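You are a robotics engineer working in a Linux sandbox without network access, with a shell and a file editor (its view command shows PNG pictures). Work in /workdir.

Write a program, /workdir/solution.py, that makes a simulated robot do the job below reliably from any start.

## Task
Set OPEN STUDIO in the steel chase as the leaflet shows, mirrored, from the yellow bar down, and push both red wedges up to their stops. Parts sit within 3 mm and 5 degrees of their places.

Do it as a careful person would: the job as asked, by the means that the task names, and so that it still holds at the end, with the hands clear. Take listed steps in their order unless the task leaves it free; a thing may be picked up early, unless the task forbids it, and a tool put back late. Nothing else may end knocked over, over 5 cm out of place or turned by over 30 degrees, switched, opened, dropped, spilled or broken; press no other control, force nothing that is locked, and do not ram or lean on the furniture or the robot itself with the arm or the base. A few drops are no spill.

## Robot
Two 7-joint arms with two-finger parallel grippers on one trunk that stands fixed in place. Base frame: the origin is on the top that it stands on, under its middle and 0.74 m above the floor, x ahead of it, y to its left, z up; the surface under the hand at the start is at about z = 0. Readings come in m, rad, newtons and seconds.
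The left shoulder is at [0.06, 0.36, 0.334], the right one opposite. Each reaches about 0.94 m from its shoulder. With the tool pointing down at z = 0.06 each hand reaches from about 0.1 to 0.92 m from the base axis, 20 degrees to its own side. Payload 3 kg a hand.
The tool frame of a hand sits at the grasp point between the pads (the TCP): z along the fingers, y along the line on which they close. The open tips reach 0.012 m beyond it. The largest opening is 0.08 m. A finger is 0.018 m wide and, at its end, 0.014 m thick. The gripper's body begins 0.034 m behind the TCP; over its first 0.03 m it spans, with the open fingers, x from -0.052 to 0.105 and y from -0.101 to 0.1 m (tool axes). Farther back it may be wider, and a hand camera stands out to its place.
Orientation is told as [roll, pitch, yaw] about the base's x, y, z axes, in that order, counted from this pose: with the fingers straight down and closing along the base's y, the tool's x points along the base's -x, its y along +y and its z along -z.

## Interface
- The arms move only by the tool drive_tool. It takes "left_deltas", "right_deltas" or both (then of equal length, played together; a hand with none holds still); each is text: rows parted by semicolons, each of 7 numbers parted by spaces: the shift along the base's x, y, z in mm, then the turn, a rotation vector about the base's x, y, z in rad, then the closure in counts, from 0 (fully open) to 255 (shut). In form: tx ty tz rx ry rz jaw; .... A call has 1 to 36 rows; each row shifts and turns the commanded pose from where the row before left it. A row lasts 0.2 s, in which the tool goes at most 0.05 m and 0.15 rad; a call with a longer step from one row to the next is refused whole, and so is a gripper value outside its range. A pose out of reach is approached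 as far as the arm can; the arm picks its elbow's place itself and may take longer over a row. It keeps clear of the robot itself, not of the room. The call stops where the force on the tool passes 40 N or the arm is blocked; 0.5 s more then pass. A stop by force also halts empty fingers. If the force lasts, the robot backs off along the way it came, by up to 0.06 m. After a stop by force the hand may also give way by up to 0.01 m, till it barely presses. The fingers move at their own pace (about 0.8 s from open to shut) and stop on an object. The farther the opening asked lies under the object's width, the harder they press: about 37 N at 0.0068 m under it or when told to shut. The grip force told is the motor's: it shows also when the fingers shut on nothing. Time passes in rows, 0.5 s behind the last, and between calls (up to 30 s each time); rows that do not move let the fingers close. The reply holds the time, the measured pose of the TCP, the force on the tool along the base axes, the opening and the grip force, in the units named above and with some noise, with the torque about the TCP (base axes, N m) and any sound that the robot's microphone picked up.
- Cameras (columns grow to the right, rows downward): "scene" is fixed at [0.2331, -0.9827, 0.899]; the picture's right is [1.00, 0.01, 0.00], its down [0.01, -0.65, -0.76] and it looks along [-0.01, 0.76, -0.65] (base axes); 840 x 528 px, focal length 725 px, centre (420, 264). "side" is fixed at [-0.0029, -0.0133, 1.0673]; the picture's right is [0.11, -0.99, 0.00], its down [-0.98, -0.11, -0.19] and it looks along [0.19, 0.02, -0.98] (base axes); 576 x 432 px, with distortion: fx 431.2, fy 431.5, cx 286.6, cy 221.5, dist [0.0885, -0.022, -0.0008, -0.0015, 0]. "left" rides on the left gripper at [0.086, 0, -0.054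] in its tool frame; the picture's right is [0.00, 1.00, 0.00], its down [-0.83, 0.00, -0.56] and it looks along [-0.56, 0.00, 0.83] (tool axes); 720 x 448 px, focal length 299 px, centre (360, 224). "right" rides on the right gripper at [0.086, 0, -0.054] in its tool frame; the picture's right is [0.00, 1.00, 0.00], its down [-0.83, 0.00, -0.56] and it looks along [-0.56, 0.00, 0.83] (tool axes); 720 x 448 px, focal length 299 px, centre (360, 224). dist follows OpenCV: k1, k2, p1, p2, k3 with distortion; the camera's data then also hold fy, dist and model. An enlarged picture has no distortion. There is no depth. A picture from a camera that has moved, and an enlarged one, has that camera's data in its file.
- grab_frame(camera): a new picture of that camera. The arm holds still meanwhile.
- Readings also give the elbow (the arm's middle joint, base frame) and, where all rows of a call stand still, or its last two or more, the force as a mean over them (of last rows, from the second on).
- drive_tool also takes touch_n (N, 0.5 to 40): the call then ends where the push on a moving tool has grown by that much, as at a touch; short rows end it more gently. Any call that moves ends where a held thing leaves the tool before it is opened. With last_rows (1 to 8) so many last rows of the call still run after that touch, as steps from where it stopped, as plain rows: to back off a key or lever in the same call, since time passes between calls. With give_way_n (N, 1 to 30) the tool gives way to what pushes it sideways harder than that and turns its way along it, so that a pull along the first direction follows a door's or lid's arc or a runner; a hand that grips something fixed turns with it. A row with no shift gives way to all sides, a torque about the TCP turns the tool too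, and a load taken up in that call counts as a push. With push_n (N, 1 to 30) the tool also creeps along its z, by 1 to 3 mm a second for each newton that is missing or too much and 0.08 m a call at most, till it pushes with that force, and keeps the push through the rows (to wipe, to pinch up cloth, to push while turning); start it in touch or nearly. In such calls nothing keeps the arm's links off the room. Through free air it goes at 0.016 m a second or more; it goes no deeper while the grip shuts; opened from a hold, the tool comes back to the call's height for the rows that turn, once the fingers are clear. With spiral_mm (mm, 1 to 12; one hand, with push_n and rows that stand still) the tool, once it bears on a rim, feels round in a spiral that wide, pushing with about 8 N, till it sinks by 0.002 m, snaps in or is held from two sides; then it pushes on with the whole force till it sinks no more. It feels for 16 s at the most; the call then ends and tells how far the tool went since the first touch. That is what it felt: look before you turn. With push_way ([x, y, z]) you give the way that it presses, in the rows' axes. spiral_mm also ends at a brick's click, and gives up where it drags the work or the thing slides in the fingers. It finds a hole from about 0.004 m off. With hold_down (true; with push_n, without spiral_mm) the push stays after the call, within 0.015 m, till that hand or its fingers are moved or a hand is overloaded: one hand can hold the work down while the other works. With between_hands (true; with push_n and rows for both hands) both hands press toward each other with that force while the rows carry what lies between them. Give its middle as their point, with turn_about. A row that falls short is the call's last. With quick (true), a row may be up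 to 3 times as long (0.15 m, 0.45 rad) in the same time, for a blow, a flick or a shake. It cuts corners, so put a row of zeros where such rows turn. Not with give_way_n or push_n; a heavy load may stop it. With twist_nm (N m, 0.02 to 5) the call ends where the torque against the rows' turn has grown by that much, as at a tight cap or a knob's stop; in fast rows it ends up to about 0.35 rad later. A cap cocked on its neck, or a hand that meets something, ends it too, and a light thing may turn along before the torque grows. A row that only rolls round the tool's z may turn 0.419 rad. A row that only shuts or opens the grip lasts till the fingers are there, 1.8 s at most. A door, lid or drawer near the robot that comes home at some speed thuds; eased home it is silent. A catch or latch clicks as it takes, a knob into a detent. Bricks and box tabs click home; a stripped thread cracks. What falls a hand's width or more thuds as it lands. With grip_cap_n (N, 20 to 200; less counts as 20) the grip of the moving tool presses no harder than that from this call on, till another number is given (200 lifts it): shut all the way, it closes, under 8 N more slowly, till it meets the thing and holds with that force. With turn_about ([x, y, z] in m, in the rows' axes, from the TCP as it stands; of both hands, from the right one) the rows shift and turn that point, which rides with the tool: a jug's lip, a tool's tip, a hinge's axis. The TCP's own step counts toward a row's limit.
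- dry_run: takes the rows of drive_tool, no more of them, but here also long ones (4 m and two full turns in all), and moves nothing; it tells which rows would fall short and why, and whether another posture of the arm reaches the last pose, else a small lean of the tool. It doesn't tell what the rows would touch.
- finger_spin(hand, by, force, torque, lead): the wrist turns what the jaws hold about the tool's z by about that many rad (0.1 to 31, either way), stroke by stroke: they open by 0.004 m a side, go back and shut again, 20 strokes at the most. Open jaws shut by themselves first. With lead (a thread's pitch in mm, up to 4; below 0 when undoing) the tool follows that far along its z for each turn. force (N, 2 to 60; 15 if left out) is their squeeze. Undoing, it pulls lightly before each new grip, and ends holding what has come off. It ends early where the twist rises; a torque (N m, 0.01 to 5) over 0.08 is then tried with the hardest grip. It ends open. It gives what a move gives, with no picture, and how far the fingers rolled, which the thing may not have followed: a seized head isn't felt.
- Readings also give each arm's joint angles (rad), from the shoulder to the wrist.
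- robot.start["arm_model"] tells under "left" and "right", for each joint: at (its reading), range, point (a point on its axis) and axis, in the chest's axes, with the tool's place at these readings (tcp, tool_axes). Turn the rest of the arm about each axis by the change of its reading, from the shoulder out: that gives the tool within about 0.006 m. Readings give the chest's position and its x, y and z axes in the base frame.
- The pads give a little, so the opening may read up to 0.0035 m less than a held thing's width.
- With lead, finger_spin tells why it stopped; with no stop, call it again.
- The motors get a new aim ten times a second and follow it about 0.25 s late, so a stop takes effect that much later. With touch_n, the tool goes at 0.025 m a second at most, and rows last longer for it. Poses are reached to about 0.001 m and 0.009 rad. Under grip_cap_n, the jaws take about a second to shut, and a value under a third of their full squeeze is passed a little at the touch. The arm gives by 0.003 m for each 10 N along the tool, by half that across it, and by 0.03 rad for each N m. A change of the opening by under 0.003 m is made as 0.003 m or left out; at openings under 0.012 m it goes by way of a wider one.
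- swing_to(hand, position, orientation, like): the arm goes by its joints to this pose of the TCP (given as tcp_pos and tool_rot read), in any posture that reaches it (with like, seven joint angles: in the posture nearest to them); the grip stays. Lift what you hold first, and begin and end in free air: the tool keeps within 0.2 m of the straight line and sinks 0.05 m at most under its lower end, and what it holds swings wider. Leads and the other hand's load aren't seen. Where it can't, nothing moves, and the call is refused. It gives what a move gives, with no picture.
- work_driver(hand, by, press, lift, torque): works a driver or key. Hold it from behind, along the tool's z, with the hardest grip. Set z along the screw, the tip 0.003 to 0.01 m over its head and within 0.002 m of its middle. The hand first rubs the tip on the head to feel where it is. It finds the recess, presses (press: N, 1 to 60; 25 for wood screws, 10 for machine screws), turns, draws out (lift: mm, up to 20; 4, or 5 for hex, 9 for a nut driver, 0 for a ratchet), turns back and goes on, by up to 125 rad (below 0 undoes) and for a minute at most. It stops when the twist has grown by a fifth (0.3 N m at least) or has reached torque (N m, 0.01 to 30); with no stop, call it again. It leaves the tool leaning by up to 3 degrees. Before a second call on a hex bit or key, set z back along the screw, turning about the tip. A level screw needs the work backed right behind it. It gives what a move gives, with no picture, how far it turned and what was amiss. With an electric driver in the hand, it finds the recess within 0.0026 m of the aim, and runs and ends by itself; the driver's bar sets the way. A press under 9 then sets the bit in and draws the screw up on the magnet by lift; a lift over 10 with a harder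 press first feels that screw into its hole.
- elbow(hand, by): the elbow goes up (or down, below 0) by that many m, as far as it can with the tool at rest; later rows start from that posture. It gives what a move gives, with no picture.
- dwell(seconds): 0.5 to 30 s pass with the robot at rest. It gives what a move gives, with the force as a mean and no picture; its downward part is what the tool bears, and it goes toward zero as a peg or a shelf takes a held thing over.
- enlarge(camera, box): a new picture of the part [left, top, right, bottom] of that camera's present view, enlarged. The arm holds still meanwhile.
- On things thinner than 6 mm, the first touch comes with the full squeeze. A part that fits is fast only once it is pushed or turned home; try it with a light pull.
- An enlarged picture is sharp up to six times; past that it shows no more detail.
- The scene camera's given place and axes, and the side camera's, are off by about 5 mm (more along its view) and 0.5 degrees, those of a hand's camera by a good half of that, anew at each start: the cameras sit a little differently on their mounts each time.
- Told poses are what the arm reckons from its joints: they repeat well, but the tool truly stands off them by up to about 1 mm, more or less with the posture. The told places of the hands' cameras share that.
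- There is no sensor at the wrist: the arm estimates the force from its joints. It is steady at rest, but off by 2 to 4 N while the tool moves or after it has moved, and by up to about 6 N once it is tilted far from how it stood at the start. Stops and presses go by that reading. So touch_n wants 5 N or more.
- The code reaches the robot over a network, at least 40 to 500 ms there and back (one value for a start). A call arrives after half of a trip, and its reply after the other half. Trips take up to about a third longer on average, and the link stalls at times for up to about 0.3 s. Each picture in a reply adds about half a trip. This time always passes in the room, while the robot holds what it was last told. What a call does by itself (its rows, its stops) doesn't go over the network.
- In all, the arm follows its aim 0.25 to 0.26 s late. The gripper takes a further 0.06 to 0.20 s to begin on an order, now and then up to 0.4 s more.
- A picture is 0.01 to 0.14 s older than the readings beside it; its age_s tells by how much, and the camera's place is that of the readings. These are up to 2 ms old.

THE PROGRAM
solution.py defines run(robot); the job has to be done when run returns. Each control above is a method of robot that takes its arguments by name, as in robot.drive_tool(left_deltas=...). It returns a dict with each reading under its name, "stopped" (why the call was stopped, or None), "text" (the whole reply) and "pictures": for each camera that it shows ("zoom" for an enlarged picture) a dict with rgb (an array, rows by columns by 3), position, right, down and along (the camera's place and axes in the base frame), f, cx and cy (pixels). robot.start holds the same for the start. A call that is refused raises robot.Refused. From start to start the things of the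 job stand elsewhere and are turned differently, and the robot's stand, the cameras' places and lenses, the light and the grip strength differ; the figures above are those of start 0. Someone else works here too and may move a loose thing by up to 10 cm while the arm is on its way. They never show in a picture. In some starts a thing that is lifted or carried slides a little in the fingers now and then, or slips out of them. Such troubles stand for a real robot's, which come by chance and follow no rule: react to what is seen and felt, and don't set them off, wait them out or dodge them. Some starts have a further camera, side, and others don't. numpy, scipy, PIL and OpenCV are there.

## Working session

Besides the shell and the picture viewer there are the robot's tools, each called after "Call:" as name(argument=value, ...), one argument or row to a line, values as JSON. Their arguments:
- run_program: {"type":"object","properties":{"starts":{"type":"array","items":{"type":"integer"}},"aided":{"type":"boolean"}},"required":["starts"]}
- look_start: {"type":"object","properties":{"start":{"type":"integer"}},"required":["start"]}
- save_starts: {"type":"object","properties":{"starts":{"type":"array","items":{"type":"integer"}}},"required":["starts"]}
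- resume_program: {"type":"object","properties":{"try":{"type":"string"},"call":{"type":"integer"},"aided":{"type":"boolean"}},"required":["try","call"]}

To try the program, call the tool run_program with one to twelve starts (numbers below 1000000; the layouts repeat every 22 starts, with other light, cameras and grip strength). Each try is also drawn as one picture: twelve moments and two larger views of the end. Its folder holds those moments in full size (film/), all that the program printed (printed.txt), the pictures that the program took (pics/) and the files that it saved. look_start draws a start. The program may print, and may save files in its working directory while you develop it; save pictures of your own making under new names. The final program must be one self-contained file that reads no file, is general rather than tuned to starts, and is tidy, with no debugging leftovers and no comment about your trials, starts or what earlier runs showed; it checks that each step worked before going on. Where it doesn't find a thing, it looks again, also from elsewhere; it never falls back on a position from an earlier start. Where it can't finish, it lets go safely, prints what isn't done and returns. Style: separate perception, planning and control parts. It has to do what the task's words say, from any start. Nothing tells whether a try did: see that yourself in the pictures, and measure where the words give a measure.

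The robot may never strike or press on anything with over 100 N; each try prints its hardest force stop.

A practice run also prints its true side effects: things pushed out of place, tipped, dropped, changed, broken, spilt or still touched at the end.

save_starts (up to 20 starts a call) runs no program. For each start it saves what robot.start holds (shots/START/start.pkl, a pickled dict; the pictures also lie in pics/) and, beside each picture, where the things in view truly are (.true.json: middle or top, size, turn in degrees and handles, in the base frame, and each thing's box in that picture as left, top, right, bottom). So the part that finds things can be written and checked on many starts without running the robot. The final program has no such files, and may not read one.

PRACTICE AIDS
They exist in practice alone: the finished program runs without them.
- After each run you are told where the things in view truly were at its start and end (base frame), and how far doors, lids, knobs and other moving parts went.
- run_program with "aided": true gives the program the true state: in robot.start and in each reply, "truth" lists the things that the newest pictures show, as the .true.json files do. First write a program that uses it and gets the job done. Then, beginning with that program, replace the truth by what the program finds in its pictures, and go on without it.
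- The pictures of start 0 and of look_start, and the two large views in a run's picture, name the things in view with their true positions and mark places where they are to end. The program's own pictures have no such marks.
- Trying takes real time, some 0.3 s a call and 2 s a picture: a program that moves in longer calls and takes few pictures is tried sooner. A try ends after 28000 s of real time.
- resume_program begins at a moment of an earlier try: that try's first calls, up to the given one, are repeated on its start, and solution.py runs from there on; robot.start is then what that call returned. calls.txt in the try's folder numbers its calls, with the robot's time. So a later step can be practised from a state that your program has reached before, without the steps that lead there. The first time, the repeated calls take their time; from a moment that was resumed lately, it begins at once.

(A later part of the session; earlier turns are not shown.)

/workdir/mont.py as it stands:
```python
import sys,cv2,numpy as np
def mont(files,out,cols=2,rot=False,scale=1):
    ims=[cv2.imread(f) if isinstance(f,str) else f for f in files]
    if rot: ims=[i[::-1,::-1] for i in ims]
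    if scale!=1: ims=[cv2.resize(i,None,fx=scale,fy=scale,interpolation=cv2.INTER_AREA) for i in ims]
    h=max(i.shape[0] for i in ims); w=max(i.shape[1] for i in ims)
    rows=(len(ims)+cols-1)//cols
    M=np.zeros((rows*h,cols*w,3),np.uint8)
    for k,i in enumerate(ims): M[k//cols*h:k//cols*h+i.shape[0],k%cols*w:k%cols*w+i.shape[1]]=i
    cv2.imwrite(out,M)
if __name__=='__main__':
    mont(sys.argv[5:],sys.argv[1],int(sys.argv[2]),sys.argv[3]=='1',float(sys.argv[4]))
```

View /workdir/pics/a.png

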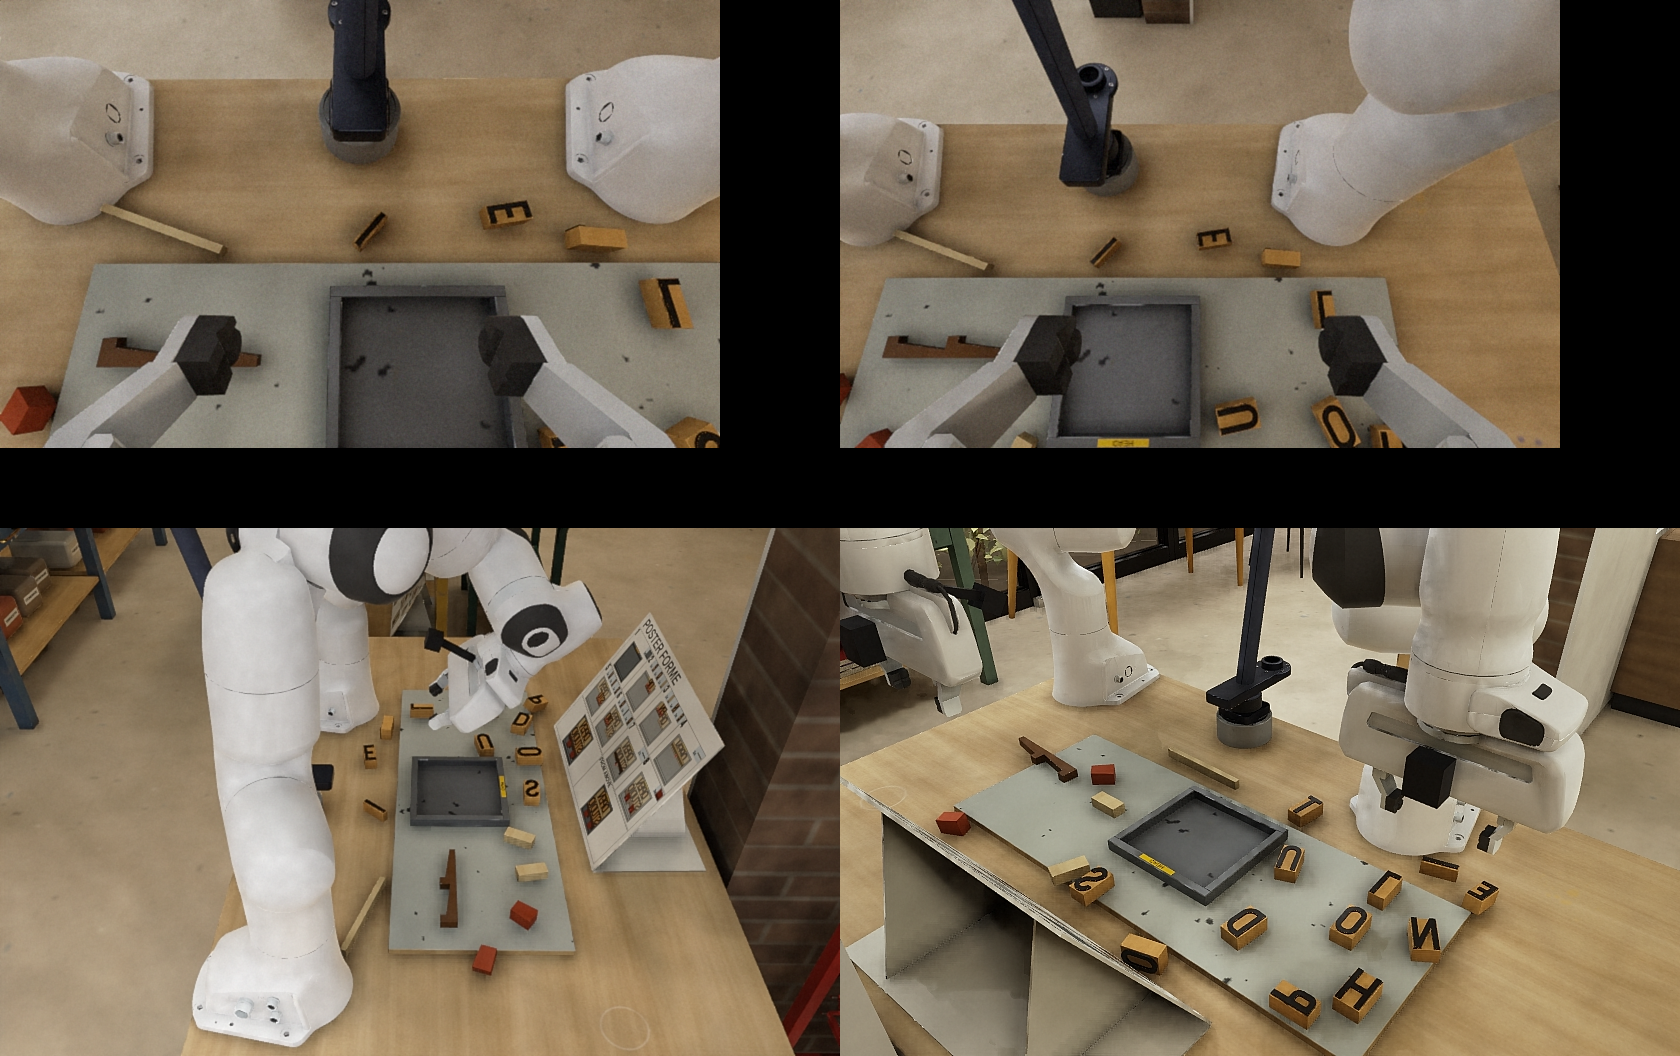

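```bash
cd /workdir; mkdir -p dev src
cat > dev/util.py <<'E'
import json,glob,cv2,numpy as np
def load(f):
    c=json.load(open(f.replace('.png','.json')))
    for k in('position','right','down','along'): c[k]=np.array(c[k])
    c['rgb']=cv2.imread(f)[:,:,::-1].copy()
    return c
def ray(c,u,v):
    d=c['along']+c['right']*(u-c['cx'])/c['f']+c['down']*(v-c['cy'])/c['f']; return d
def hit(c,u,v,axis,val):
    d=ray(c,u,v); return c['position']+d*(val-c['position'][axis])/d[axis]
E
python3 - <<'E'
import sys; sys.path.insert(0,'dev')
from util import *
c=load('runs/006_start0/pics/060_scene.png')
a=hit(c,596,341,2,0);b=hit(c,554,192,2,0);print(a,b,hit(c,724,218,1,a[1]),hit(c,650,85,1,b[1]))
print('slab',[hit(c,u,v,2,0.012).round(3) for u,v in((390,421),(574,421),(404,162))])
E
cat > solution.py <<'E'
import numpy as np, pickle, time
from scipy.spatial.transform import Rotation as Rot
LOG=[]
def go(robot, st, hand, pos, rpy, jaw=0,**kw):
    p=np.array(st[hand+'_tcp_pos']); R=Rot.from_euler('xyz',st[hand+'_tool_rot'])
    dp=np.array(pos)-p; dr=(Rot.from_euler('xyz',rpy)*R.inv()).as_rotvec()
    n=int(max(1,np.ceil(np.linalg.norm(dp)/0.04),np.ceil(np.linalg.norm(dr)/0.13)))
    row=' '.join(f'{v:.4f}' for v in list(dp*1000/n)+list(dr/n))+f' {jaw}'
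    r=robot.drive_tool(**{hand+'_deltas':';'.join([row]*n+[f'0 0 0 0 0 0 {jaw}']*(0 if kw else 2))},**kw)
    print(hand,pos,rpy,r['stopped'],r[hand+'_tcp_pos'],r[hand+'_tool_rot'],r[hand+'_ft_force'],r[hand+'_grip_width'])
    return r
def zoom(robot,st,hand,P,z,tag):
    R=(Rot.from_euler('xyz',st[hand+'_tool_rot'])).as_matrix()@np.diag([-1,1,-1.])
    d=R.T@(np.array(P)-st[hand+'_tcp_pos'])-[0.086,0,-0.054]
    w=d@[-0.5625,0,0.8268]; u=360+299*d[1]/w; v=224+299*(d@[-0.8268,0,-0.5625])/w
    u=np.clip(u,360/z,720-360/z); v=np.clip(v,224/z,448-224/z)
    t=time.time()
    r=robot.enlarge(camera=hand,box=[int(u-360/z),int(v-224/z),int(u+360/z),int(v+224/z)])
    LOG.append(dict(tag=tag,hand=hand,pic=r['pictures']['zoom'],st={k:v for k,v in st.items() if k!='pictures'}))
def look(robot,st,hand,P,dist,yaw,pitch,z,tag):
    R=Rot.from_euler('xyz',[0,pitch,yaw]).as_matrix()@np.diag([-1,1,-1.])
    cam=np.array(P)-R@np.array([-0.5625+0.15,0,0.8268+0.1])*dist
    st=go(robot,st,hand,(cam-R@[0.086,0,-0.054]).round(3),[0,pitch,yaw])
    zoom(robot,st,hand,P,z,tag); return st
def run(robot):
    st=robot.start
    st=go(robot,st,'left',[0.40,0.45,0.30],[0,0,0])
    C=[0.29,0.06,0.02]
    for yaw,pitch in((0,0.5),(0,-0.0),(1.57,0.5),(1.57,0),(2.6,0.2),(0.7,0.3),(-0.9,0.3),(-0.9,0.0)):
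        st=look(robot,st,'right',C,0.27,yaw,pitch,1.5,'chase')
    for P,z,tag in(([0.43,0.051,0.03],4,'S'),([0.386,-0.242,0.025],5,'wedge'),([0.272,-0.18,0.02],1.6,'stick')):
      for yaw,pitch in((0,0.45),(0,-0.2),(1.4,0.0)):
        st=look(robot,st,'right',P,0.22,yaw,pitch,z,tag)
    # gripper seen by the other hand
    st=go(robot,st,'right',[0.36,-0.14,0.28],[0,0,1.57])
    st=go(robot,st,'right',[0.36,-0.14,0.30],[0,-0.97,1.57])
    st=go(robot,st,'left',[0.36,0.15,0.22],[0,0,0],jaw=255)
    zoom(robot,st,'right',[0.34,0.15,0.30],1.3,'hand')
    zoom(robot,st,'right',[0.36,0.15,0.235],5,'hand')
    st=go(robot,st,'left',[0.36,0.15,0.22],[0,0,-1.57],jaw=128)
    zoom(robot,st,'right',[0.36,0.15,0.30],1.3,'hand')
    zoom(robot,st,'right',[0.36,0.15,0.235],4,'hand')
    st=go(robot,st,'left',[0.40,0.45,0.30],[0,0,0])
    st=go(robot,st,'right',[0.36,-0.14,0.28],[0,0,1.57],jaw=255)
    st=go(robot,st,'right',[0.29,0.06,0.06],[0,0,1.57],jaw=255)
    st=go(robot,st,'right',[0.29,0.06,0.015],[0,0,1.57],jaw=255,touch_n=6); print(st['text'])
    st=go(robot,st,'right',[0.29,0.06,0.032],[0,0,1.57],jaw=255)
    st=go(robot,st,'right',[0.38,0.06,0.032],[0,0,1.57],jaw=255,touch_n=6)
    st=go(robot,st,'right',[0.365,0.06,0.032],[0,0,1.57],jaw=255,touch_n=25)
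    st=go(robot,st,'right',[0.29,0.06,0.032],[0,0,1.57],jaw=255)
    st=go(robot,st,'right',[0.29,0.06,0.07],[0,0,1.57],jaw=255)
    st=go(robot,st,'right',[0.29,-0.06,0.06],[0,0,1.57],jaw=255)
    st=go(robot,st,'right',[0.29,-0.06,0.015],[0,0,1.57],jaw=255,touch_n=6)
    st=go(robot,st,'right',[0.29,-0.06,0.15],[0,0,1.57],jaw=0)
    st=look(robot,st,'right',C,0.27,1.57,0.5,1.5,'after')
    pickle.dump(LOG,open('log.pkl','wb'))
E
```

```text
[ 0.52108767 -0.12612232  0.        ] [0.50613859 0.31528831 0.        ] [ 0.66673657 -0.12612232  0.26192305] [0.66135679 0.31528831 0.25216846]
slab [array([ 0.179, -0.307,  0.012]), array([ 0.456, -0.303,  0.012]), array([0.179, 0.412, 0.012])]
```

Call:
run_program(
  starts=[0],
)

```text
start 0: the program ran to its end; ended at 117 s after 57 calls; force stops 1, the hardest at 40 N; side effects: none; picture: runs/007_start0/film.png
truly, at the start (base frame, m): spacing block middle [0.409, -0.148, 0.021], turned -80.0 degrees; letter o sort middle [0.437, 0.163, 0.024], turned 94.0 degrees; letter p sort middle [0.473, 0.356, 0.02], turned 129.0 degrees; letter e sort middle [0.123, 0.172, 0.012], turned -171.0 degrees; letter n sort middle [0.379, 0.439, 0.018], turned -120.0 degrees; spacing block middle [0.397, -0.068, 0.021], turned -115.0 degrees; letter s sort middle [0.43, 0.051, 0.024], turned -4.0 degrees; letter t sort middle [0.153, 0.269, 0.014], turned 157.0 degrees; letter u sort middle [0.351, 0.197, 0.024], turned -169.0 degrees; letter d sort middle [0.433, 0.273, 0.024], turned 156.0 degrees; letter i sort middle [0.143, 0.012, 0.012], turned 50.0 degrees; letter o sort middle [0.36, 0.316, 0.024], turned 115.0 degrees; reglet strip middle [0.139, -0.231, 0.008], turned 71.0 degrees; stepped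 foot stick middle [0.272, -0.18, 0.019], turned -90.0 degrees; quoin wedge middle [0.386, -0.242, 0.023], turned 145.0 degrees; quoin wedge middle [0.323, -0.321, 0.017], turned 72.0 degrees
truly, at the end (base frame, m): spacing block middle [0.409, -0.148, 0.021], turned -80.0 degrees; letter o sort middle [0.437, 0.163, 0.024], turned 94.0 degrees; letter p sort middle [0.473, 0.356, 0.02], turned 129.0 degrees; letter e sort middle [0.123, 0.172, 0.012], turned -171.0 degrees; letter n sort middle [0.379, 0.439, 0.018], turned -120.0 degrees; spacing block middle [0.397, -0.068, 0.021], turned -115.0 degrees; letter s sort middle [0.43, 0.051, 0.024], turned -4.0 degrees; letter t sort middle [0.153, 0.269, 0.014], turned 157.0 degrees; letter u sort middle [0.351, 0.197, 0.024], turned -169.0 degrees; letter d sort middle [0.433, 0.273, 0.024], turned 156.0 degrees; letter i sort middle [0.143, 0.012, 0.012], turned 50.0 degrees; letter o sort middle [0.36, 0.316, 0.024], turned 115.0 degrees; reglet strip middle [0.139, -0.231, 0.008], turned 71.0 degrees; stepped foot stick middle [0.272, -0.18, 0.019], turned -90.0 degrees; quoin wedge middle [0.386, -0.242, 0.023], turned 145.0 degrees; quoin wedge middle [0.323, -0.321, 0.017], turned 72.0 degrees
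t 40 N (the readings are from after the stop); the commanded pose is now the measured one [0.2898, 0.0594, 0.0285] [0.002, 0.004, 1.567] [-0.6, -1.9, 0.9] 0.0035
time: 96.4
left_tcp_pos: [0.4004, 0.4508, 0.2991]
left_tool_rot: [0.002, -0.002, 0.0]
left_ft_force: [-1.2, -1.7, -0.6]
left_wrist_torque: [0.26, -0.27, -0.02]
left_grip_width: 0.0801
left_gripper_force: 0.0
left_joint angles: [-0.155, -0.583, -0.103, 2.719, -0.068, 1.002, -0.206]
left_elbow: [-0.045, 0.352, 0.6431]
right_tcp_pos: [0.2898, 0.0594, 0.0285]
right_tool_rot: [0.002, 0.004, 1.567]
right_ft_force: [-0.6, -1.9, 0.9]
right_wrist_torque: [0.21, -0.01, 0.06]
right_grip_width: 0.0035
right_gripper_force: 0.0
right_joint angles: [-0.951, -0.846, 2.159, 2.32, 1.253, 0.716, -1.321]
right_elbow: [-0.039, -0.1031, 0.509]
right joints allow a turn about the tool's z of: [0.175, -2.793]
chest position: [-0.0, 0.0001, 0.3341]
chest axes: [[1.0, 0.0, 0.0], [0.0, 1.0, 0.0], [0.0, 0.0, 1.0]]
stops so far: 1, the hardest at 40 N
stopped in row 2 (right hand): the force on the tool passed its limit at 40 N (the readings are from after the stop); the commanded pose is now the measured one
right [0.29, 0.06, 0.032] [0, 0, 1.57] None [0.2897, 0.0605, 0.0314] [0.002, 0.004, 1.567] [-0.4, -0.9, 0.8] 0.0
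right [0.38, 0.06, 0.032] [0, 0, 1.57] stopped in row 3 (right hand): the force on the tool changed by as much as was asked; the commanded pose now lies on the row's line, as far along as the tool got [0.3562, 0.0595, 0.032] [0.001, -0.005, 1.576] [-3.2, -1.4, 0.8] 0.0
right [0.365, 0.06, 0.032] [0, 0, 1.57] None [0.3605, 0.0607, 0.0318] [0.002, -0.002, 1.571] [-13.4, -5.8, 3.4] 0.0
right [0.29, 0.06, 0.032] [0, 0, 1.57] None [0.295, 0.0597, 0.0326] [-0.005, 0.002, 1.566] [0.2, 0.0, 1.1] 0.0
right [0.29, 0.06, 0.07] [0, 0, 1.57] None [0.29, 0.0598, 0.0698] [-0.005, 0.002, 1.567] [0.2, -0.1, 2.1] 0.0
right [0.29, -0.06, 0.06] [0, 0, 1.57] None [0.2904, -0.0598, 0.0594] [0.003, -0.002, 1.571] [-0.5, -1.0, 1.2] 0.0
right [0.29, -0.06, 0.015] [0, 0, 1.57] stopped in row 2 (right hand): the force on the tool changed by as much as was asked; the commanded pose now lies on the row's line, as far along as the tool got [0.2902, -0.0595, 0.0244] [0.003, -0.002, 1.571] [-0.8, 0.7, 2.7] 0.0
right [0.29, -0.06, 0.15] [0, 0, 1.57] None [0.289, -0.0598, 0.1493] [0.004, 0.005, 1.571] [-1.3, -1.1, 1.0] 0.0801
right [0.29  0.132 0.204] [0, 0.5, 1.57] None [0.2906, 0.1319, 0.2042] [-0.004, 0.497, 1.573] [-0.2, -0.3, 3.1] 0.0801
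```

```bash
cd /workdir; ls runs/007*; grep -v '^left_\|^right_\|^chest' runs/007*/printed.txt | tail -24
```

```text
calls.txt
film
film.png
log.pkl
pics
printed.txt
solution.py
right [ 0.333 -0.18   0.157] [0, 0.45, 0] None [0.3324, -0.1802, 0.1577] [-0.002, 0.447, 0.004] [-0.2, -1.9, 1.6] 0.0801
right [ 0.238 -0.18   0.166] [0, -0.2, 0] None [0.2614, -0.1805, 0.1635] [0.003, -0.044, -0.005] [-0.7, 0.4, 2.1] 0.0801
right [ 0.271 -0.185  0.17 ] [0, 0.0, 1.4] None [0.2714, -0.1849, 0.1703] [0.0, 0.005, 1.409] [0.1, -0.8, 0.6] 0.0801
right [0.36, -0.14, 0.28] [0, 0, 1.57] None [0.3605, -0.1398, 0.2802] [0.002, 0.006, 1.564] [-1.4, -1.2, 1.9] 0.0801
right [0.36, -0.14, 0.3] [0, -0.97, 1.57] None [0.3594, -0.1402, 0.3004] [-0.002, -0.972, 1.569] [0.2, -0.5, 2.3] 0.0801
left [0.36, 0.15, 0.22] [0, 0, 0] None [0.3598, 0.1501, 0.2202] [-0.003, 0.002, 0.001] [0.0, -0.6, -1.0] 0.0
left [0.36, 0.15, 0.22] [0, 0, -1.57] None [0.3598, 0.1502, 0.2201] [0.004, 0.002, -1.571] [-0.7, -0.1, -0.3] 0.0399
left [0.4, 0.45, 0.3] [0, 0, 0] None [0.4004, 0.4509, 0.2991] [0.002, -0.002, 0.0] [-1.0, -1.2, -0.1] 0.0801
right [0.36, -0.14, 0.28] [0, 0, 1.57] None [0.36, -0.1394, 0.2798] [-0.004, -0.005, 1.571] [-0.8, -0.9, 1.2] 0.0
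right [0.29, 0.06, 0.06] [0, 0, 1.57] None [0.2891, 0.0593, 0.0593] [0.002, 0.002, 1.569] [0.0, -0.6, 1.9] 0.0
right [0.29, 0.06, 0.015] [0, 0, 1.57] stopped in row 2 (right hand): the force on the tool passed its limit at 40 N (the readings are from after the stop); the commanded pose is now the measured one [0.2898, 0.0594, 0.0285] [0.002, 0.004, 1.567] [-0.6, -1.9, 0.9] 0.0035
time: 96.4
right joints allow a turn about the tool's z of: [0.175, -2.793]
stops so far: 1, the hardest at 40 N
stopped in row 2 (right hand): the force on the tool passed its limit at 40 N (the readings are from after the stop); the commanded pose is now the measured one
right [0.29, 0.06, 0.032] [0, 0, 1.57] None [0.2897, 0.0605, 0.0314] [0.002, 0.004, 1.567] [-0.4, -0.9, 0.8] 0.0
right [0.38, 0.06, 0.032] [0, 0, 1.57] stopped in row 3 (right hand): the force on the tool changed by as much as was asked; the commanded pose now lies on the row's line, as far along as the tool got [0.3562, 0.0595, 0.032] [0.001, -0.005, 1.576] [-3.2, -1.4, 0.8] 0.0
right [0.365, 0.06, 0.032] [0, 0, 1.57] None [0.3605, 0.0607, 0.0318] [0.002, -0.002, 1.571] [-13.4, -5.8, 3.4] 0.0
right [0.29, 0.06, 0.032] [0, 0, 1.57] None [0.295, 0.0597, 0.0326] [-0.005, 0.002, 1.566] [0.2, 0.0, 1.1] 0.0
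right [0.29, 0.06, 0.07] [0, 0, 1.57] None [0.29, 0.0598, 0.0698] [-0.005, 0.002, 1.567] [0.2, -0.1, 2.1] 0.0
right [0.29, -0.06, 0.06] [0, 0, 1.57] None [0.2904, -0.0598, 0.0594] [0.003, -0.002, 1.571] [-0.5, -1.0, 1.2] 0.0
right [0.29, -0.06, 0.015] [0, 0, 1.57] stopped in row 2 (right hand): the force on the tool changed by as much as was asked; the commanded pose now lies on the row's line, as far along as the tool got [0.2902, -0.0595, 0.0244] [0.003, -0.002, 1.571] [-0.8, 0.7, 2.7] 0.0
right [0.29, -0.06, 0.15] [0, 0, 1.57] None [0.289, -0.0598, 0.1493] [0.004, 0.005, 1.571] [-1.3, -1.1, 1.0] 0.0801
right [0.29  0.132 0.204] [0, 0.5, 1.57] None [0.2906, 0.1319, 0.2042] [-0.004, 0.497, 1.573] [-0.2, -0.3, 3.1] 0.0801
```

```bash
cd /workdir; python3 - <<'E'
import pickle,sys
from mont import mont
L=pickle.load(open('runs/007_start0/log.pkl','rb'))
mont([l['pic']['rgb'][::-1,::-1,::-1].copy() for l in L if l['tag']=='hand'],'pics/a.png',2)
mont([l['pic']['rgb'][:,:,::-1].copy() for l in L if l['tag']!='hand'],'pics/b.png',5,scale=0.42)
for l in L:
    if l['tag']=='hand': print({k:v for k,v in l['pic'].items() if k!='rgb'},l['st']['left_tcp_pos'])
E
grep -v '^left_\|^right_\|^chest' runs/007*/printed.txt | head -14 | cut -c1-150
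```

```text
{'position': array([ 0.3596, -0.2339,  0.2597]), 'right': array([-1.0e+00,  2.7e-03, -3.0e-04]), 'down': array([-3.0e-04,  1.7e-03,  1.0e+00]), 'along': array([ 0.0027,  1.    , -0.0017]), 'f': 388.2, 'cx': 340.5, 'cy': 183.1, 'age_s': 0.042} [0.3598, 0.1501, 0.2202]
{'position': array([ 0.3596, -0.2339,  0.2597]), 'right': array([-1.0e+00,  2.7e-03, -4.0e-04]), 'down': array([-4.0e-04,  1.7e-03,  1.0e+00]), 'along': array([ 0.0027,  1.    , -0.0017]), 'f': 1494.7, 'cx': 365.0, 'cy': 321.5, 'age_s': 0.048} [0.3598, 0.1501, 0.2202]
{'position': array([ 0.3596, -0.2339,  0.2597]), 'right': array([-1.0e+00,  2.7e-03, -4.0e-04]), 'down': array([-4.0e-04,  1.7e-03,  1.0e+00]), 'along': array([ 0.0027,  1.    , -0.0017]), 'f': 388.2, 'cx': 360.6, 'cy': 183.1, 'age_s': 0.035} [0.3598, 0.1502, 0.2201]
{'position': array([ 0.3596, -0.2339,  0.2597]), 'right': array([-1.0e+00,  2.7e-03, -4.0e-04]), 'down': array([-4.0e-04,  1.7e-03,  1.0e+00]), 'along': array([ 0.0027,  1.    , -0.0017]), 'f': 1195.8, 'cx': 364.0, 'cy': 300.0, 'age_s': 0.044} [0.3598, 0.1502, 0.2201]
left [0.4, 0.45, 0.3] [0, 0, 0] None [0.4, 0.4503, 0.2999] [0.0, 0.0, -0.002] [-1.2, -1.2, -0.1] 0.0801
right [0.362 0.06  0.204] [0, 0.5, 0] None [0.3616, 0.0601, 0.2036] [0.002, 0.501, -0.002] [0.2, -0.8, 3.1] 0.0801
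right [0.265 0.06  0.216] [0, -0.0, 0] None [0.2652, 0.0594, 0.2161] [0.003, -0.002, 0.002] [-2.6, -0.6, 1.0] 0.0801
right [0.29  0.132 0.204] [0, 0.5, 1.57] None [0.2895, 0.1322, 0.2043] [-0.007, 0.501, 1.569] [-0.2, -0.8, 2.5] 0.0801
right [0.29  0.035 0.216] [0, 0, 1.57] None [0.2907, 0.0353, 0.216] [0.004, 0.002, 1.572] [0.0, -0.3, 1.7] 0.0801
right [0.278 0.067 0.217] [0, 0.2, 2.6] None [0.277, 0.0669, 0.2165] [-0.009, 0.199, 2.602] [-0.5, -1.2, 2.5] 0.0801
right [0.316 0.082 0.215] [0, 0.3, 0.7] None [0.3167, 0.0818, 0.2154] [0.002, 0.295, 0.698] [-0.8, -0.4, 2.1] 0.0801
right [0.311 0.034 0.215] [0, 0.3, -0.9] None [0.3116, 0.0336, 0.2159] [-0.002, 0.302, -0.899] [-1.5, -0.7, 2.1] 0.0801
right [0.274 0.08  0.216] [0, 0.0, -0.9] None [0.2741, 0.0803, 0.2153] [0.001, 0.0, -0.903] [-0.6, -1.3, 2.2] 0.0801
right [0.491 0.051 0.167] [0, 0.45, 0] None [0.4905, 0.05, 0.1675] [0.007, 0.445, 0.004] [-1.6, -1.0, 1.5] 0.0801
right [0.396 0.051 0.176] [0, -0.2, 0] None [0.3964, 0.0516, 0.176] [0.002, -0.194, -0.005] [-0.8, -1.1, 1.6] 0.0801
right [0.429 0.046 0.18 ] [0, 0.0, 1.4] None [0.4291, 0.0463, 0.1801] [-0.002, 0.003, 1.403] [-1.7, -0.5, 1.1] 0.0801
right [ 0.447 -0.242  0.162] [0, 0.45, 0] None [0.4471, -0.242, 0.1624] [0.0, 0.445, 0.002] [-1.3, -1.0, 1.9] 0.0801
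right [ 0.352 -0.242  0.171] [0, -0.2, 0] None [0.3519, -0.2421, 0.1707] [0.0, -0.197, -0.002] [0.5, -0.6, 0.9] 0.0801
```

View /workdir/pics/a.png

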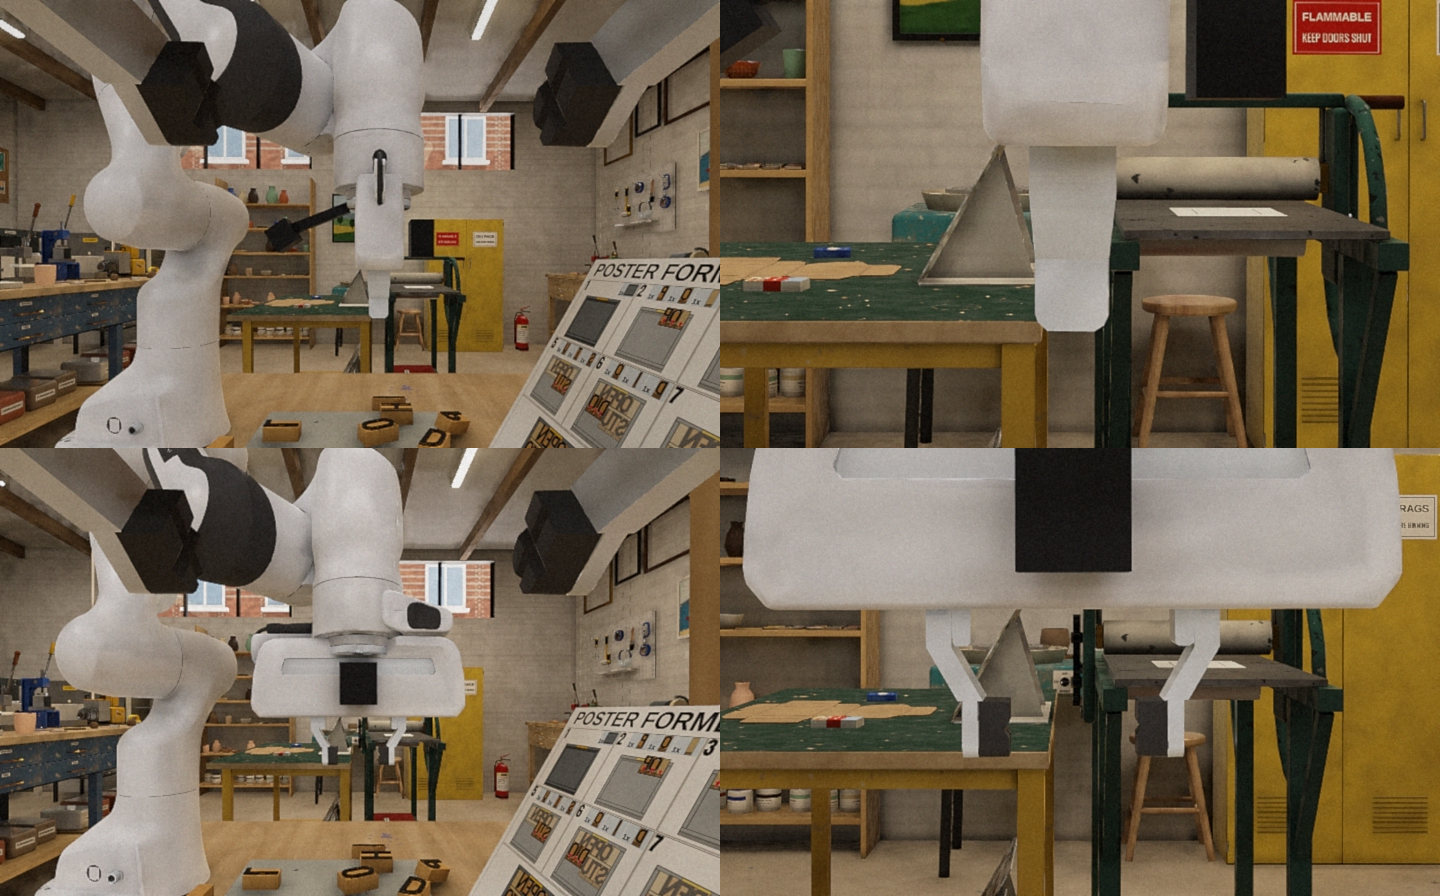

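View /workdir/pics/b.png

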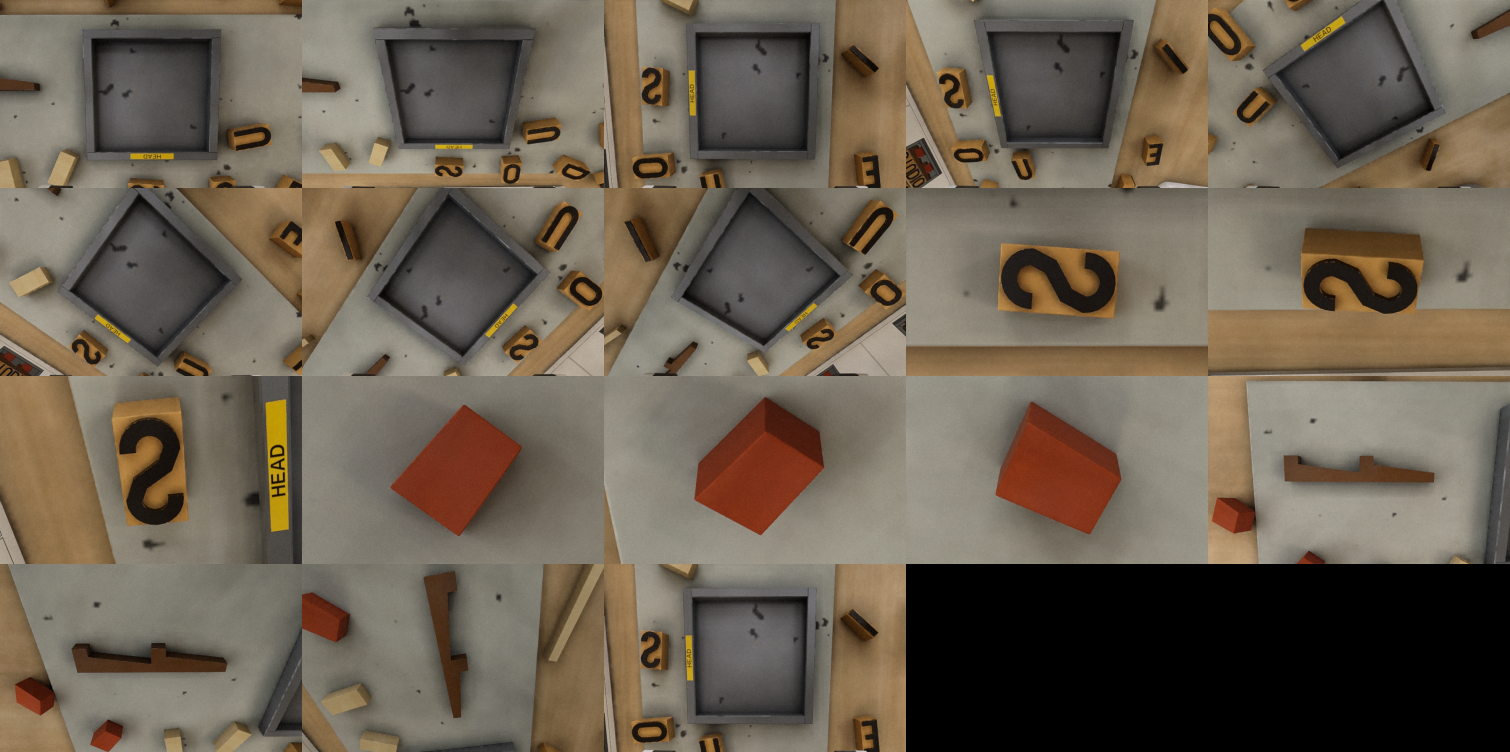

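```bash
cd /workdir
cat > src/a_geometry.py <<'E'
import itertools
import math
from dataclasses import dataclass, field

import cv2
import numpy as np
from scipy import ndimage
from scipy.optimize import least_squares
from scipy.spatial.transform import Rotation

# =====================================================================================
# Geometry.  Lengths are in metres, angles in radians, poses are 4 x 4 matrices.
# =====================================================================================

MM = 1e-3
DEG = math.pi / 180
X, Y, Z = np.eye(3)


def rot(axis, angle=1.0):
    return Rotation.from_rotvec(np.asarray(axis, float) * angle).as_matrix()


def pose(position=(0, 0, 0), rotation=None):
    result = np.eye(4)
    result[:3, 3] = position
    if rotation is not None:
        result[:3, :3] = rotation
    return result


def turn(axis, angle):
    return pose(rotation=rot(axis, angle))


def inverse(frame):
    back = frame[:3, :3].T
    return pose(-back @ frame[:3, 3], back)


def apply(frame, points):
    return np.asarray(points, float) @ frame[:3, :3].T + frame[:3, 3]


def shifted(frame, shift):
    return pose(frame[:3, 3] + shift, frame[:3, :3])


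def nudged(frame, step):
    """The frame shifted by step[:3] and turned about its own origin by step[3:]."""
    return pose(frame[:3, 3] + step[:3], rot(step[3:]) @ frame[:3, :3])


def difference(start, end):
    """The step that nudges start into end."""
    spin = Rotation.from_matrix(end[:3, :3] @ start[:3, :3].T).as_rotvec()
    return np.concatenate([end[:3, 3] - start[:3, 3], spin])


def apart(start, end):
    """Distance and angle between two poses."""
    step = difference(start, end)
    return np.linalg.norm(step[:3]), np.linalg.norm(step[3:])


def unit(vector):
    return vector / (np.linalg.norm(vector, axis=-1, keepdims=True) + 1e-12)


def turn_between(source, target):
    """The shortest rotation that takes one unit vector to another."""
    axis = np.cross(source, target)
    return rot(unit(axis), math.atan2(np.linalg.norm(axis), source @ target))


def heading(direction):
    return math.atan2(direction[1], direction[0])


def rectangle(x0, x1, y0, y1):
    return np.array([(x0, y0), (x1, y0), (x1, y1), (x0, y1)], float)


class Prism:
    """An outline (anticlockwise, in x and y) raised from z = low to z = high."""

    def __init__(self, outline, low, high):
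        self.outline, self.low, self.high = np.asarray(outline, float), low, high
        count = len(self.outline)
        self.foot = np.column_stack([self.outline, np.full(count, low)])
        self.top = np.column_stack([self.outline, np.full(count, high)])
        self.corners = np.vstack([self.foot, self.top])
        self.sides = np.cross(unit(np.roll(self.foot, -1, 0) - self.foot), Z)
        self.normals = np.vstack([self.sides, Z, -Z])
        self.offsets = np.append((self.sides * self.foot).sum(1), [high, -low])

    def edges(self):
        """Each edge as its two ends and the normals of the two faces that meet in it."""
        for i, side in enumerate(self.sides):
            j = (i + 1) % len(self.sides)
            yield self.top[i], self.top[j], Z, side
            yield self.foot[i], self.foot[j], -Z, side
            yield self.foot[j], self.top[j], side, self.sides[j]

    def distance(self, points):
        """Signed distance of points from a convex prism (never overestimated)."""
        return (points @ self.normals.T - self.offsets).max(-1)

    def blocks(self, points, eye):
        """Whether a convex prism lies between each point and the eye."""
        rate = (eye - points) @ self.normals.T
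        room = self.offsets - points @ self.normals.T - 0.15 * MM
        share = room / np.where(abs(rate) < 1e-12, 1e-12, rate)
        enter = np.where(rate < 0, share, 0).max(1)
        leave = np.where(rate >= 0, share, 1).min(1)
        return enter < leave


def box(x0, x1, y0, y1, z0, z1):
    """A box, given in millimetres."""
    return Prism(rectangle(x0, x1, y0, y1) * MM, z0 * MM, z1 * MM)

E
cat > src/d_kinematics.py <<'E'
# =====================================================================================
# Planning: the arms.  The left arm is the mirror image of the right one.
# =====================================================================================

SHOULDER = np.array([0.06, -0.36, 0.334])
MIRROR = np.diag([1.0, -1.0, 1.0, 1.0])
UPPER_ARM, FOREARM, ELBOW_OFFSET, WRIST_OFFSET, WRIST_TO_TCP = 0.316, 0.384, 0.0825, 0.088, 0.207
JOINT_LOW = np.array([-2.862, -1.728, -2.862, 0.105, -2.862, -0.576, -3.648])
JOINT_HIGH = np.array([2.862, 1.728, 2.862, 3.037, 2.862, 3.124, 2.077])


def spins(axis, angles):
    """A stack of poses turned about one of the three axes."""
    first, second = (axis + 1) % 3, (axis + 2) % 3
    frames = np.tile(np.eye(4), (len(angles), 1, 1))
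    frames[:, first, first] = frames[:, second, second] = np.cos(angles)
    frames[:, second, first] = np.sin(angles)
    frames[:, first, second] = -np.sin(angles)
    return frames


def link_frames(side, joints):
    """For postures (n x 7): the frames of the seven links and of the tool (8 x n x 4 x 4)."""
    q = np.atleast_2d(joints).T
    frames = [pose(SHOULDER) @ spins(2, q[0])]
    frames.append(frames[-1] @ spins(1, q[1]))
    frames.append(frames[-1] @ pose(UPPER_ARM * Z) @ spins(2, q[2]))
    frames.append(frames[-1] @ pose(ELBOW_OFFSET * X) @ spins(1, q[3]))
    frames.append(frames[-1] @ pose(FOREARM * Z - ELBOW_OFFSET * X) @ spins(2, q[4]))
    frames.append(frames[-1] @ spins(1, q[5]))
    frames.append(frames[-1] @ pose(-WRIST_OFFSET * X) @ spins(2, q[6]))
    frames.append(frames[-1] @ pose(WRIST_TO_TCP * Z))
    frames = np.array(frames)
    return MIRROR @ frames @ MIRROR if side == "left" else frames


def postures(side, tool, steps=48):
    """All postures within the joints' ranges that reach a pose, over steps of the last joint."""
    tool = MIRROR @ tool @ MIRROR if side == "left" else tool
    q7 = np.tile(np.linspace(JOINT_LOW[6], JOINT_HIGH[6], steps), 2)
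    link6 = (tool @ pose(-WRIST_TO_TCP * Z)) @ spins(2, -q7) @ pose(WRIST_OFFSET * X)
    reach = np.einsum("nij,ni->nj", link6[:, :3, :3], link6[:, :3, 3] - SHOULDER)
    upper, fore = math.hypot(UPPER_ARM, ELBOW_OFFSET), math.hypot(FOREARM, ELBOW_OFFSET)
    with np.errstate(invalid="ignore"):
        bend = np.arccos(((reach ** 2).sum(1) - upper ** 2 - fore ** 2) / (2 * upper * fore))
        q4 = bend + math.atan2(ELBOW_OFFSET, UPPER_ARM) + math.atan2(ELBOW_OFFSET, FOREARM)
        along = FOREARM + UPPER_ARM * np.cos(q4) + ELBOW_OFFSET * np.sin(q4)
        spread = np.arccos(along / np.hypot(reach[:, 0], reach[:, 2]))
    q6 = np.arctan2(-reach[:, 0], reach[:, 2]) + np.repeat([1, -1], steps) * spread
    q6 = (q6 + 2) % (2 * math.pi) - 2
    across = np.cos(q6) * reach[:, 0] + np.sin(q6) * reach[:, 2]
    q5 = np.arctan2(reach[:, 1], -across)
    link3 = link6 @ spins(1, -q6) @ spins(2, -q5) @ spins(1, -q4)
    found = []
    for sign in (1, -1):
        q1 = np.arctan2(sign * link3[:, 1, 2], sign * link3[:, 0, 2])
        q2 = sign * np.arccos(np.clip(link3[:, 2, 2], -1, 1))
        q3 = np.arctan2(sign * link3[:, 2, 1], -sign * link3[:, 2, 0])
        found.append(np.column_stack([q1, q2, q3, q4, q5, q6, q7]))
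    found = np.vstack(found)
    return found[((found > JOINT_LOW) & (found < JOINT_HIGH)).all(1)]

E
cat > dev/mod.py <<'E'
import glob,os,sys,types
ROOT='/workdir'
def source(upto='z'):
    return '\n'.join(open(f).read() for f in sorted(glob.glob(ROOT+'/src/*.py')) if os.path.basename(f)[0]<=upto)
for f in sorted(glob.glob(ROOT+'/src/*.py')):
    exec(compile(open(f).read(),f,'exec'),globals())
E
python3 - <<'E'
import sys,pickle; sys.path.insert(0,'dev')
from mod import *
L=pickle.load(open('runs/007_start0/log.pkl','rb'))
import time
for l in L[::4]:
  for s in('left','right'):
    st=l['st']; q=np.array(st[s+'_joint angles'])
    T=pose(st[s+'_tcp_pos'],Rotation.from_euler('xyz',st[s+'_tool_rot']).as_matrix()@np.diag([-1,1,-1.]))
    F=link_frames(s,q)[:,0]
    t=time.time();Q=postures(s,T,200);t=time.time()-t
    err=max(apart(f,T)[0]+apart(f,T)[1] for f in link_frames(s,Q)[-1])
    print(s,np.round(difference(F[-1],T),4),(F[3,:3,3]-st[s+'_elbow']).round(3),len(Q),abs(Q-q).max(1).min().round(3),round(err,6),round(t,4))
E
```

```text
left [-0.0005 -0.0002 -0.0004  0.0002  0.0009 -0.0009] [-0. -0.  0.] 125 0.012 0.0 0.0009
right [-0.0003  0.0002  0.0001  0.0013  0.0004 -0.0007] [ 0.     0.    -0.001] 97 0.006 0.0 0.0005
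left [-0.0003 -0.0003  0.0001  0.0004 -0.0011 -0.0009] [ 0. -0.  0.] 125 0.012 0.0 0.0005
right [-0.0005 -0.     -0.0005 -0.     -0.      0.0008] [-0.001 -0.    -0.   ] 116 0.11 0.0 0.0005
left [-0.0003 -0.0003  0.0001  0.0004 -0.0011 -0.0009] [ 0. -0.  0.] 125 0.012 0.0 0.0004
right [-0.     -0.0002 -0.0001 -0.0009 -0.0004  0.0009] [-0. -0.  0.] 74 0.015 0.0 0.0005
left [-0.0003 -0.0005  0.0001  0.0004 -0.0011 -0.0009] [ 0. -0.  0.] 125 0.011 0.0 0.0004
right [-0.0004 -0.0001 -0.0002 -0.0013  0.0012  0.0012] [-0.  0.  0.] 129 0.015 0.0 0.0005
left [-0.0003 -0.0002  0.0001  0.0004 -0.0011 -0.0009] [ 0. -0.  0.] 125 0.012 0.0 0.0004
right [-0.0002 -0.0005 -0.0003 -0.0005  0.0016  0.0002] [-0.  0. -0.] 36 0.001 0.0 0.0005
left [ 0.0005 -0.0001  0.0005  0.     -0.0014  0.0001] [ 0. -0. -0.] 112 0.032 0.0 0.0004
right [ 0.0002  0.0001  0.     -0.0006  0.0001  0.0005] [-0.     0.    -0.001] 143 0.024 0.0 0.0004
```

```bash
cd /workdir; cat > dev/collect_survey.py <<'E'
import time,pickle
LOG=[]
DOWN=np.diag([-1,1,-1.])
def tool(st,s): return pose(st[s+'_tcp_pos'],Rotation.from_euler('xyz',st[s+'_tool_rot']).as_matrix()@DOWN)
def go(robot,st,targets):
    steps={s:difference(tool(st,s),T) for s,T in targets.items()}
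    n=int(max(max(1,np.ceil(np.linalg.norm(d[:3])/0.048),np.ceil(np.linalg.norm(d[3:])/0.145)) for d in steps.values()))
    t=time.time()
    r=robot.drive_tool(**{s+'_deltas':';'.join([' '.join(f'{v:.4f}' for v in list(d[:3]*1000/n)+list(d[3:]/n))+' 0']*n) for s,d in steps.items()})
    bad=[(s,np.round(apart(tool(r,s),T),3)) for s,T in targets.items() if apart(tool(r,s),T)[0]>0.004]
    LOG.append(dict(tag='t',n=n,sim=r['time'],real=time.time()-t,bad=bad,stop=r['stopped']))
    return r
def cam(p,yaw,pitch):
    R=rot(Z,yaw)@rot(Y,pitch)@DOWN
    return pose(np.array(p)-R@[0.086,0,-0.054],R)
def snap(robot,st,s,tag):
    t=time.time()
    r=robot.enlarge(camera=s,box=[111,0,609,310])
    p=r['pictures']['zoom']
    LOG.append(dict(tag=tag,hand=s,pic=p,tool=tool(st,s),real=time.time()-t,q=st[s+'_joint angles']))
    return p
def run(robot):
    st=robot.start
    best=(0,None)
    for k in range(4):
        x,p=((0.44,0.73),(0.29,0.42))[k%2]
        x2,p2=((0.44,0.73),(0.29,0.42))[(k+1)%2]
        st=go(robot,st,{'left':cam([x,0.52-0.135*k,0.36],0,p),'right':cam([x,-0.02-0.135*k,0.36],0,p)})
        for s in('left','right'):
            c=snap(robot,st,s,'survey')
            im=cv2.GaussianBlur(c['rgb'].astype(np.float32),(0,0),1)+1
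            m=(im[...,2]<0.27*im[...,0])&(im[...,1]>0.7*im[...,0])&(im[...,0]>90)
            n,lab,stat,cen=cv2.connectedComponentsWithStats(m.astype(np.uint8))
            for i in range(1,n):
                d=c['along']+c['right']*(cen[i,0]-c['cx'])/c['f']+c['down']*(cen[i,1]-c['cy'])/c['f']
                P=c['position']+d*(0.03-c['position'][2])/d[2]
                if stat[i,4]>best[0] and P[0]<0.48 and stat[i,2]>2.5*stat[i,3]: best=(stat[i,4],P)
    C=best[1]-[0.08,0,0]
    st=go(robot,st,{'left':cam([C[0],C[1]+0.1,0.26],-1.5,0.1),'right':cam([0.33,-0.42,0.36],0,0.2)}); snap(robot,st,'left','chase')
    st=go(robot,st,{'left':cam([C[0],C[1]-0.03,0.26],1.3,0.3)}); snap(robot,st,'left','chase')
    st=go(robot,st,{'left':cam([0.33,0.55,0.36],0,0.2),'right':cam([C[0],C[1]-0.1,0.26],1.5,0.1)}); snap(robot,st,'right','chase')
    st=go(robot,st,{'right':cam([C[0],C[1]+0.03,0.26],-1.3,0.3)}); snap(robot,st,'right','chase')
    pickle.dump(LOG,open('log.pkl','wb'))
    print([ (l['bad'],l['stop']) for l in LOG if l['tag']=='t' and (l['bad'] or l['stop'])])
E
cat src/a_geometry.py dev/collect_survey.py > solution.py
```

```text
(no output)
```

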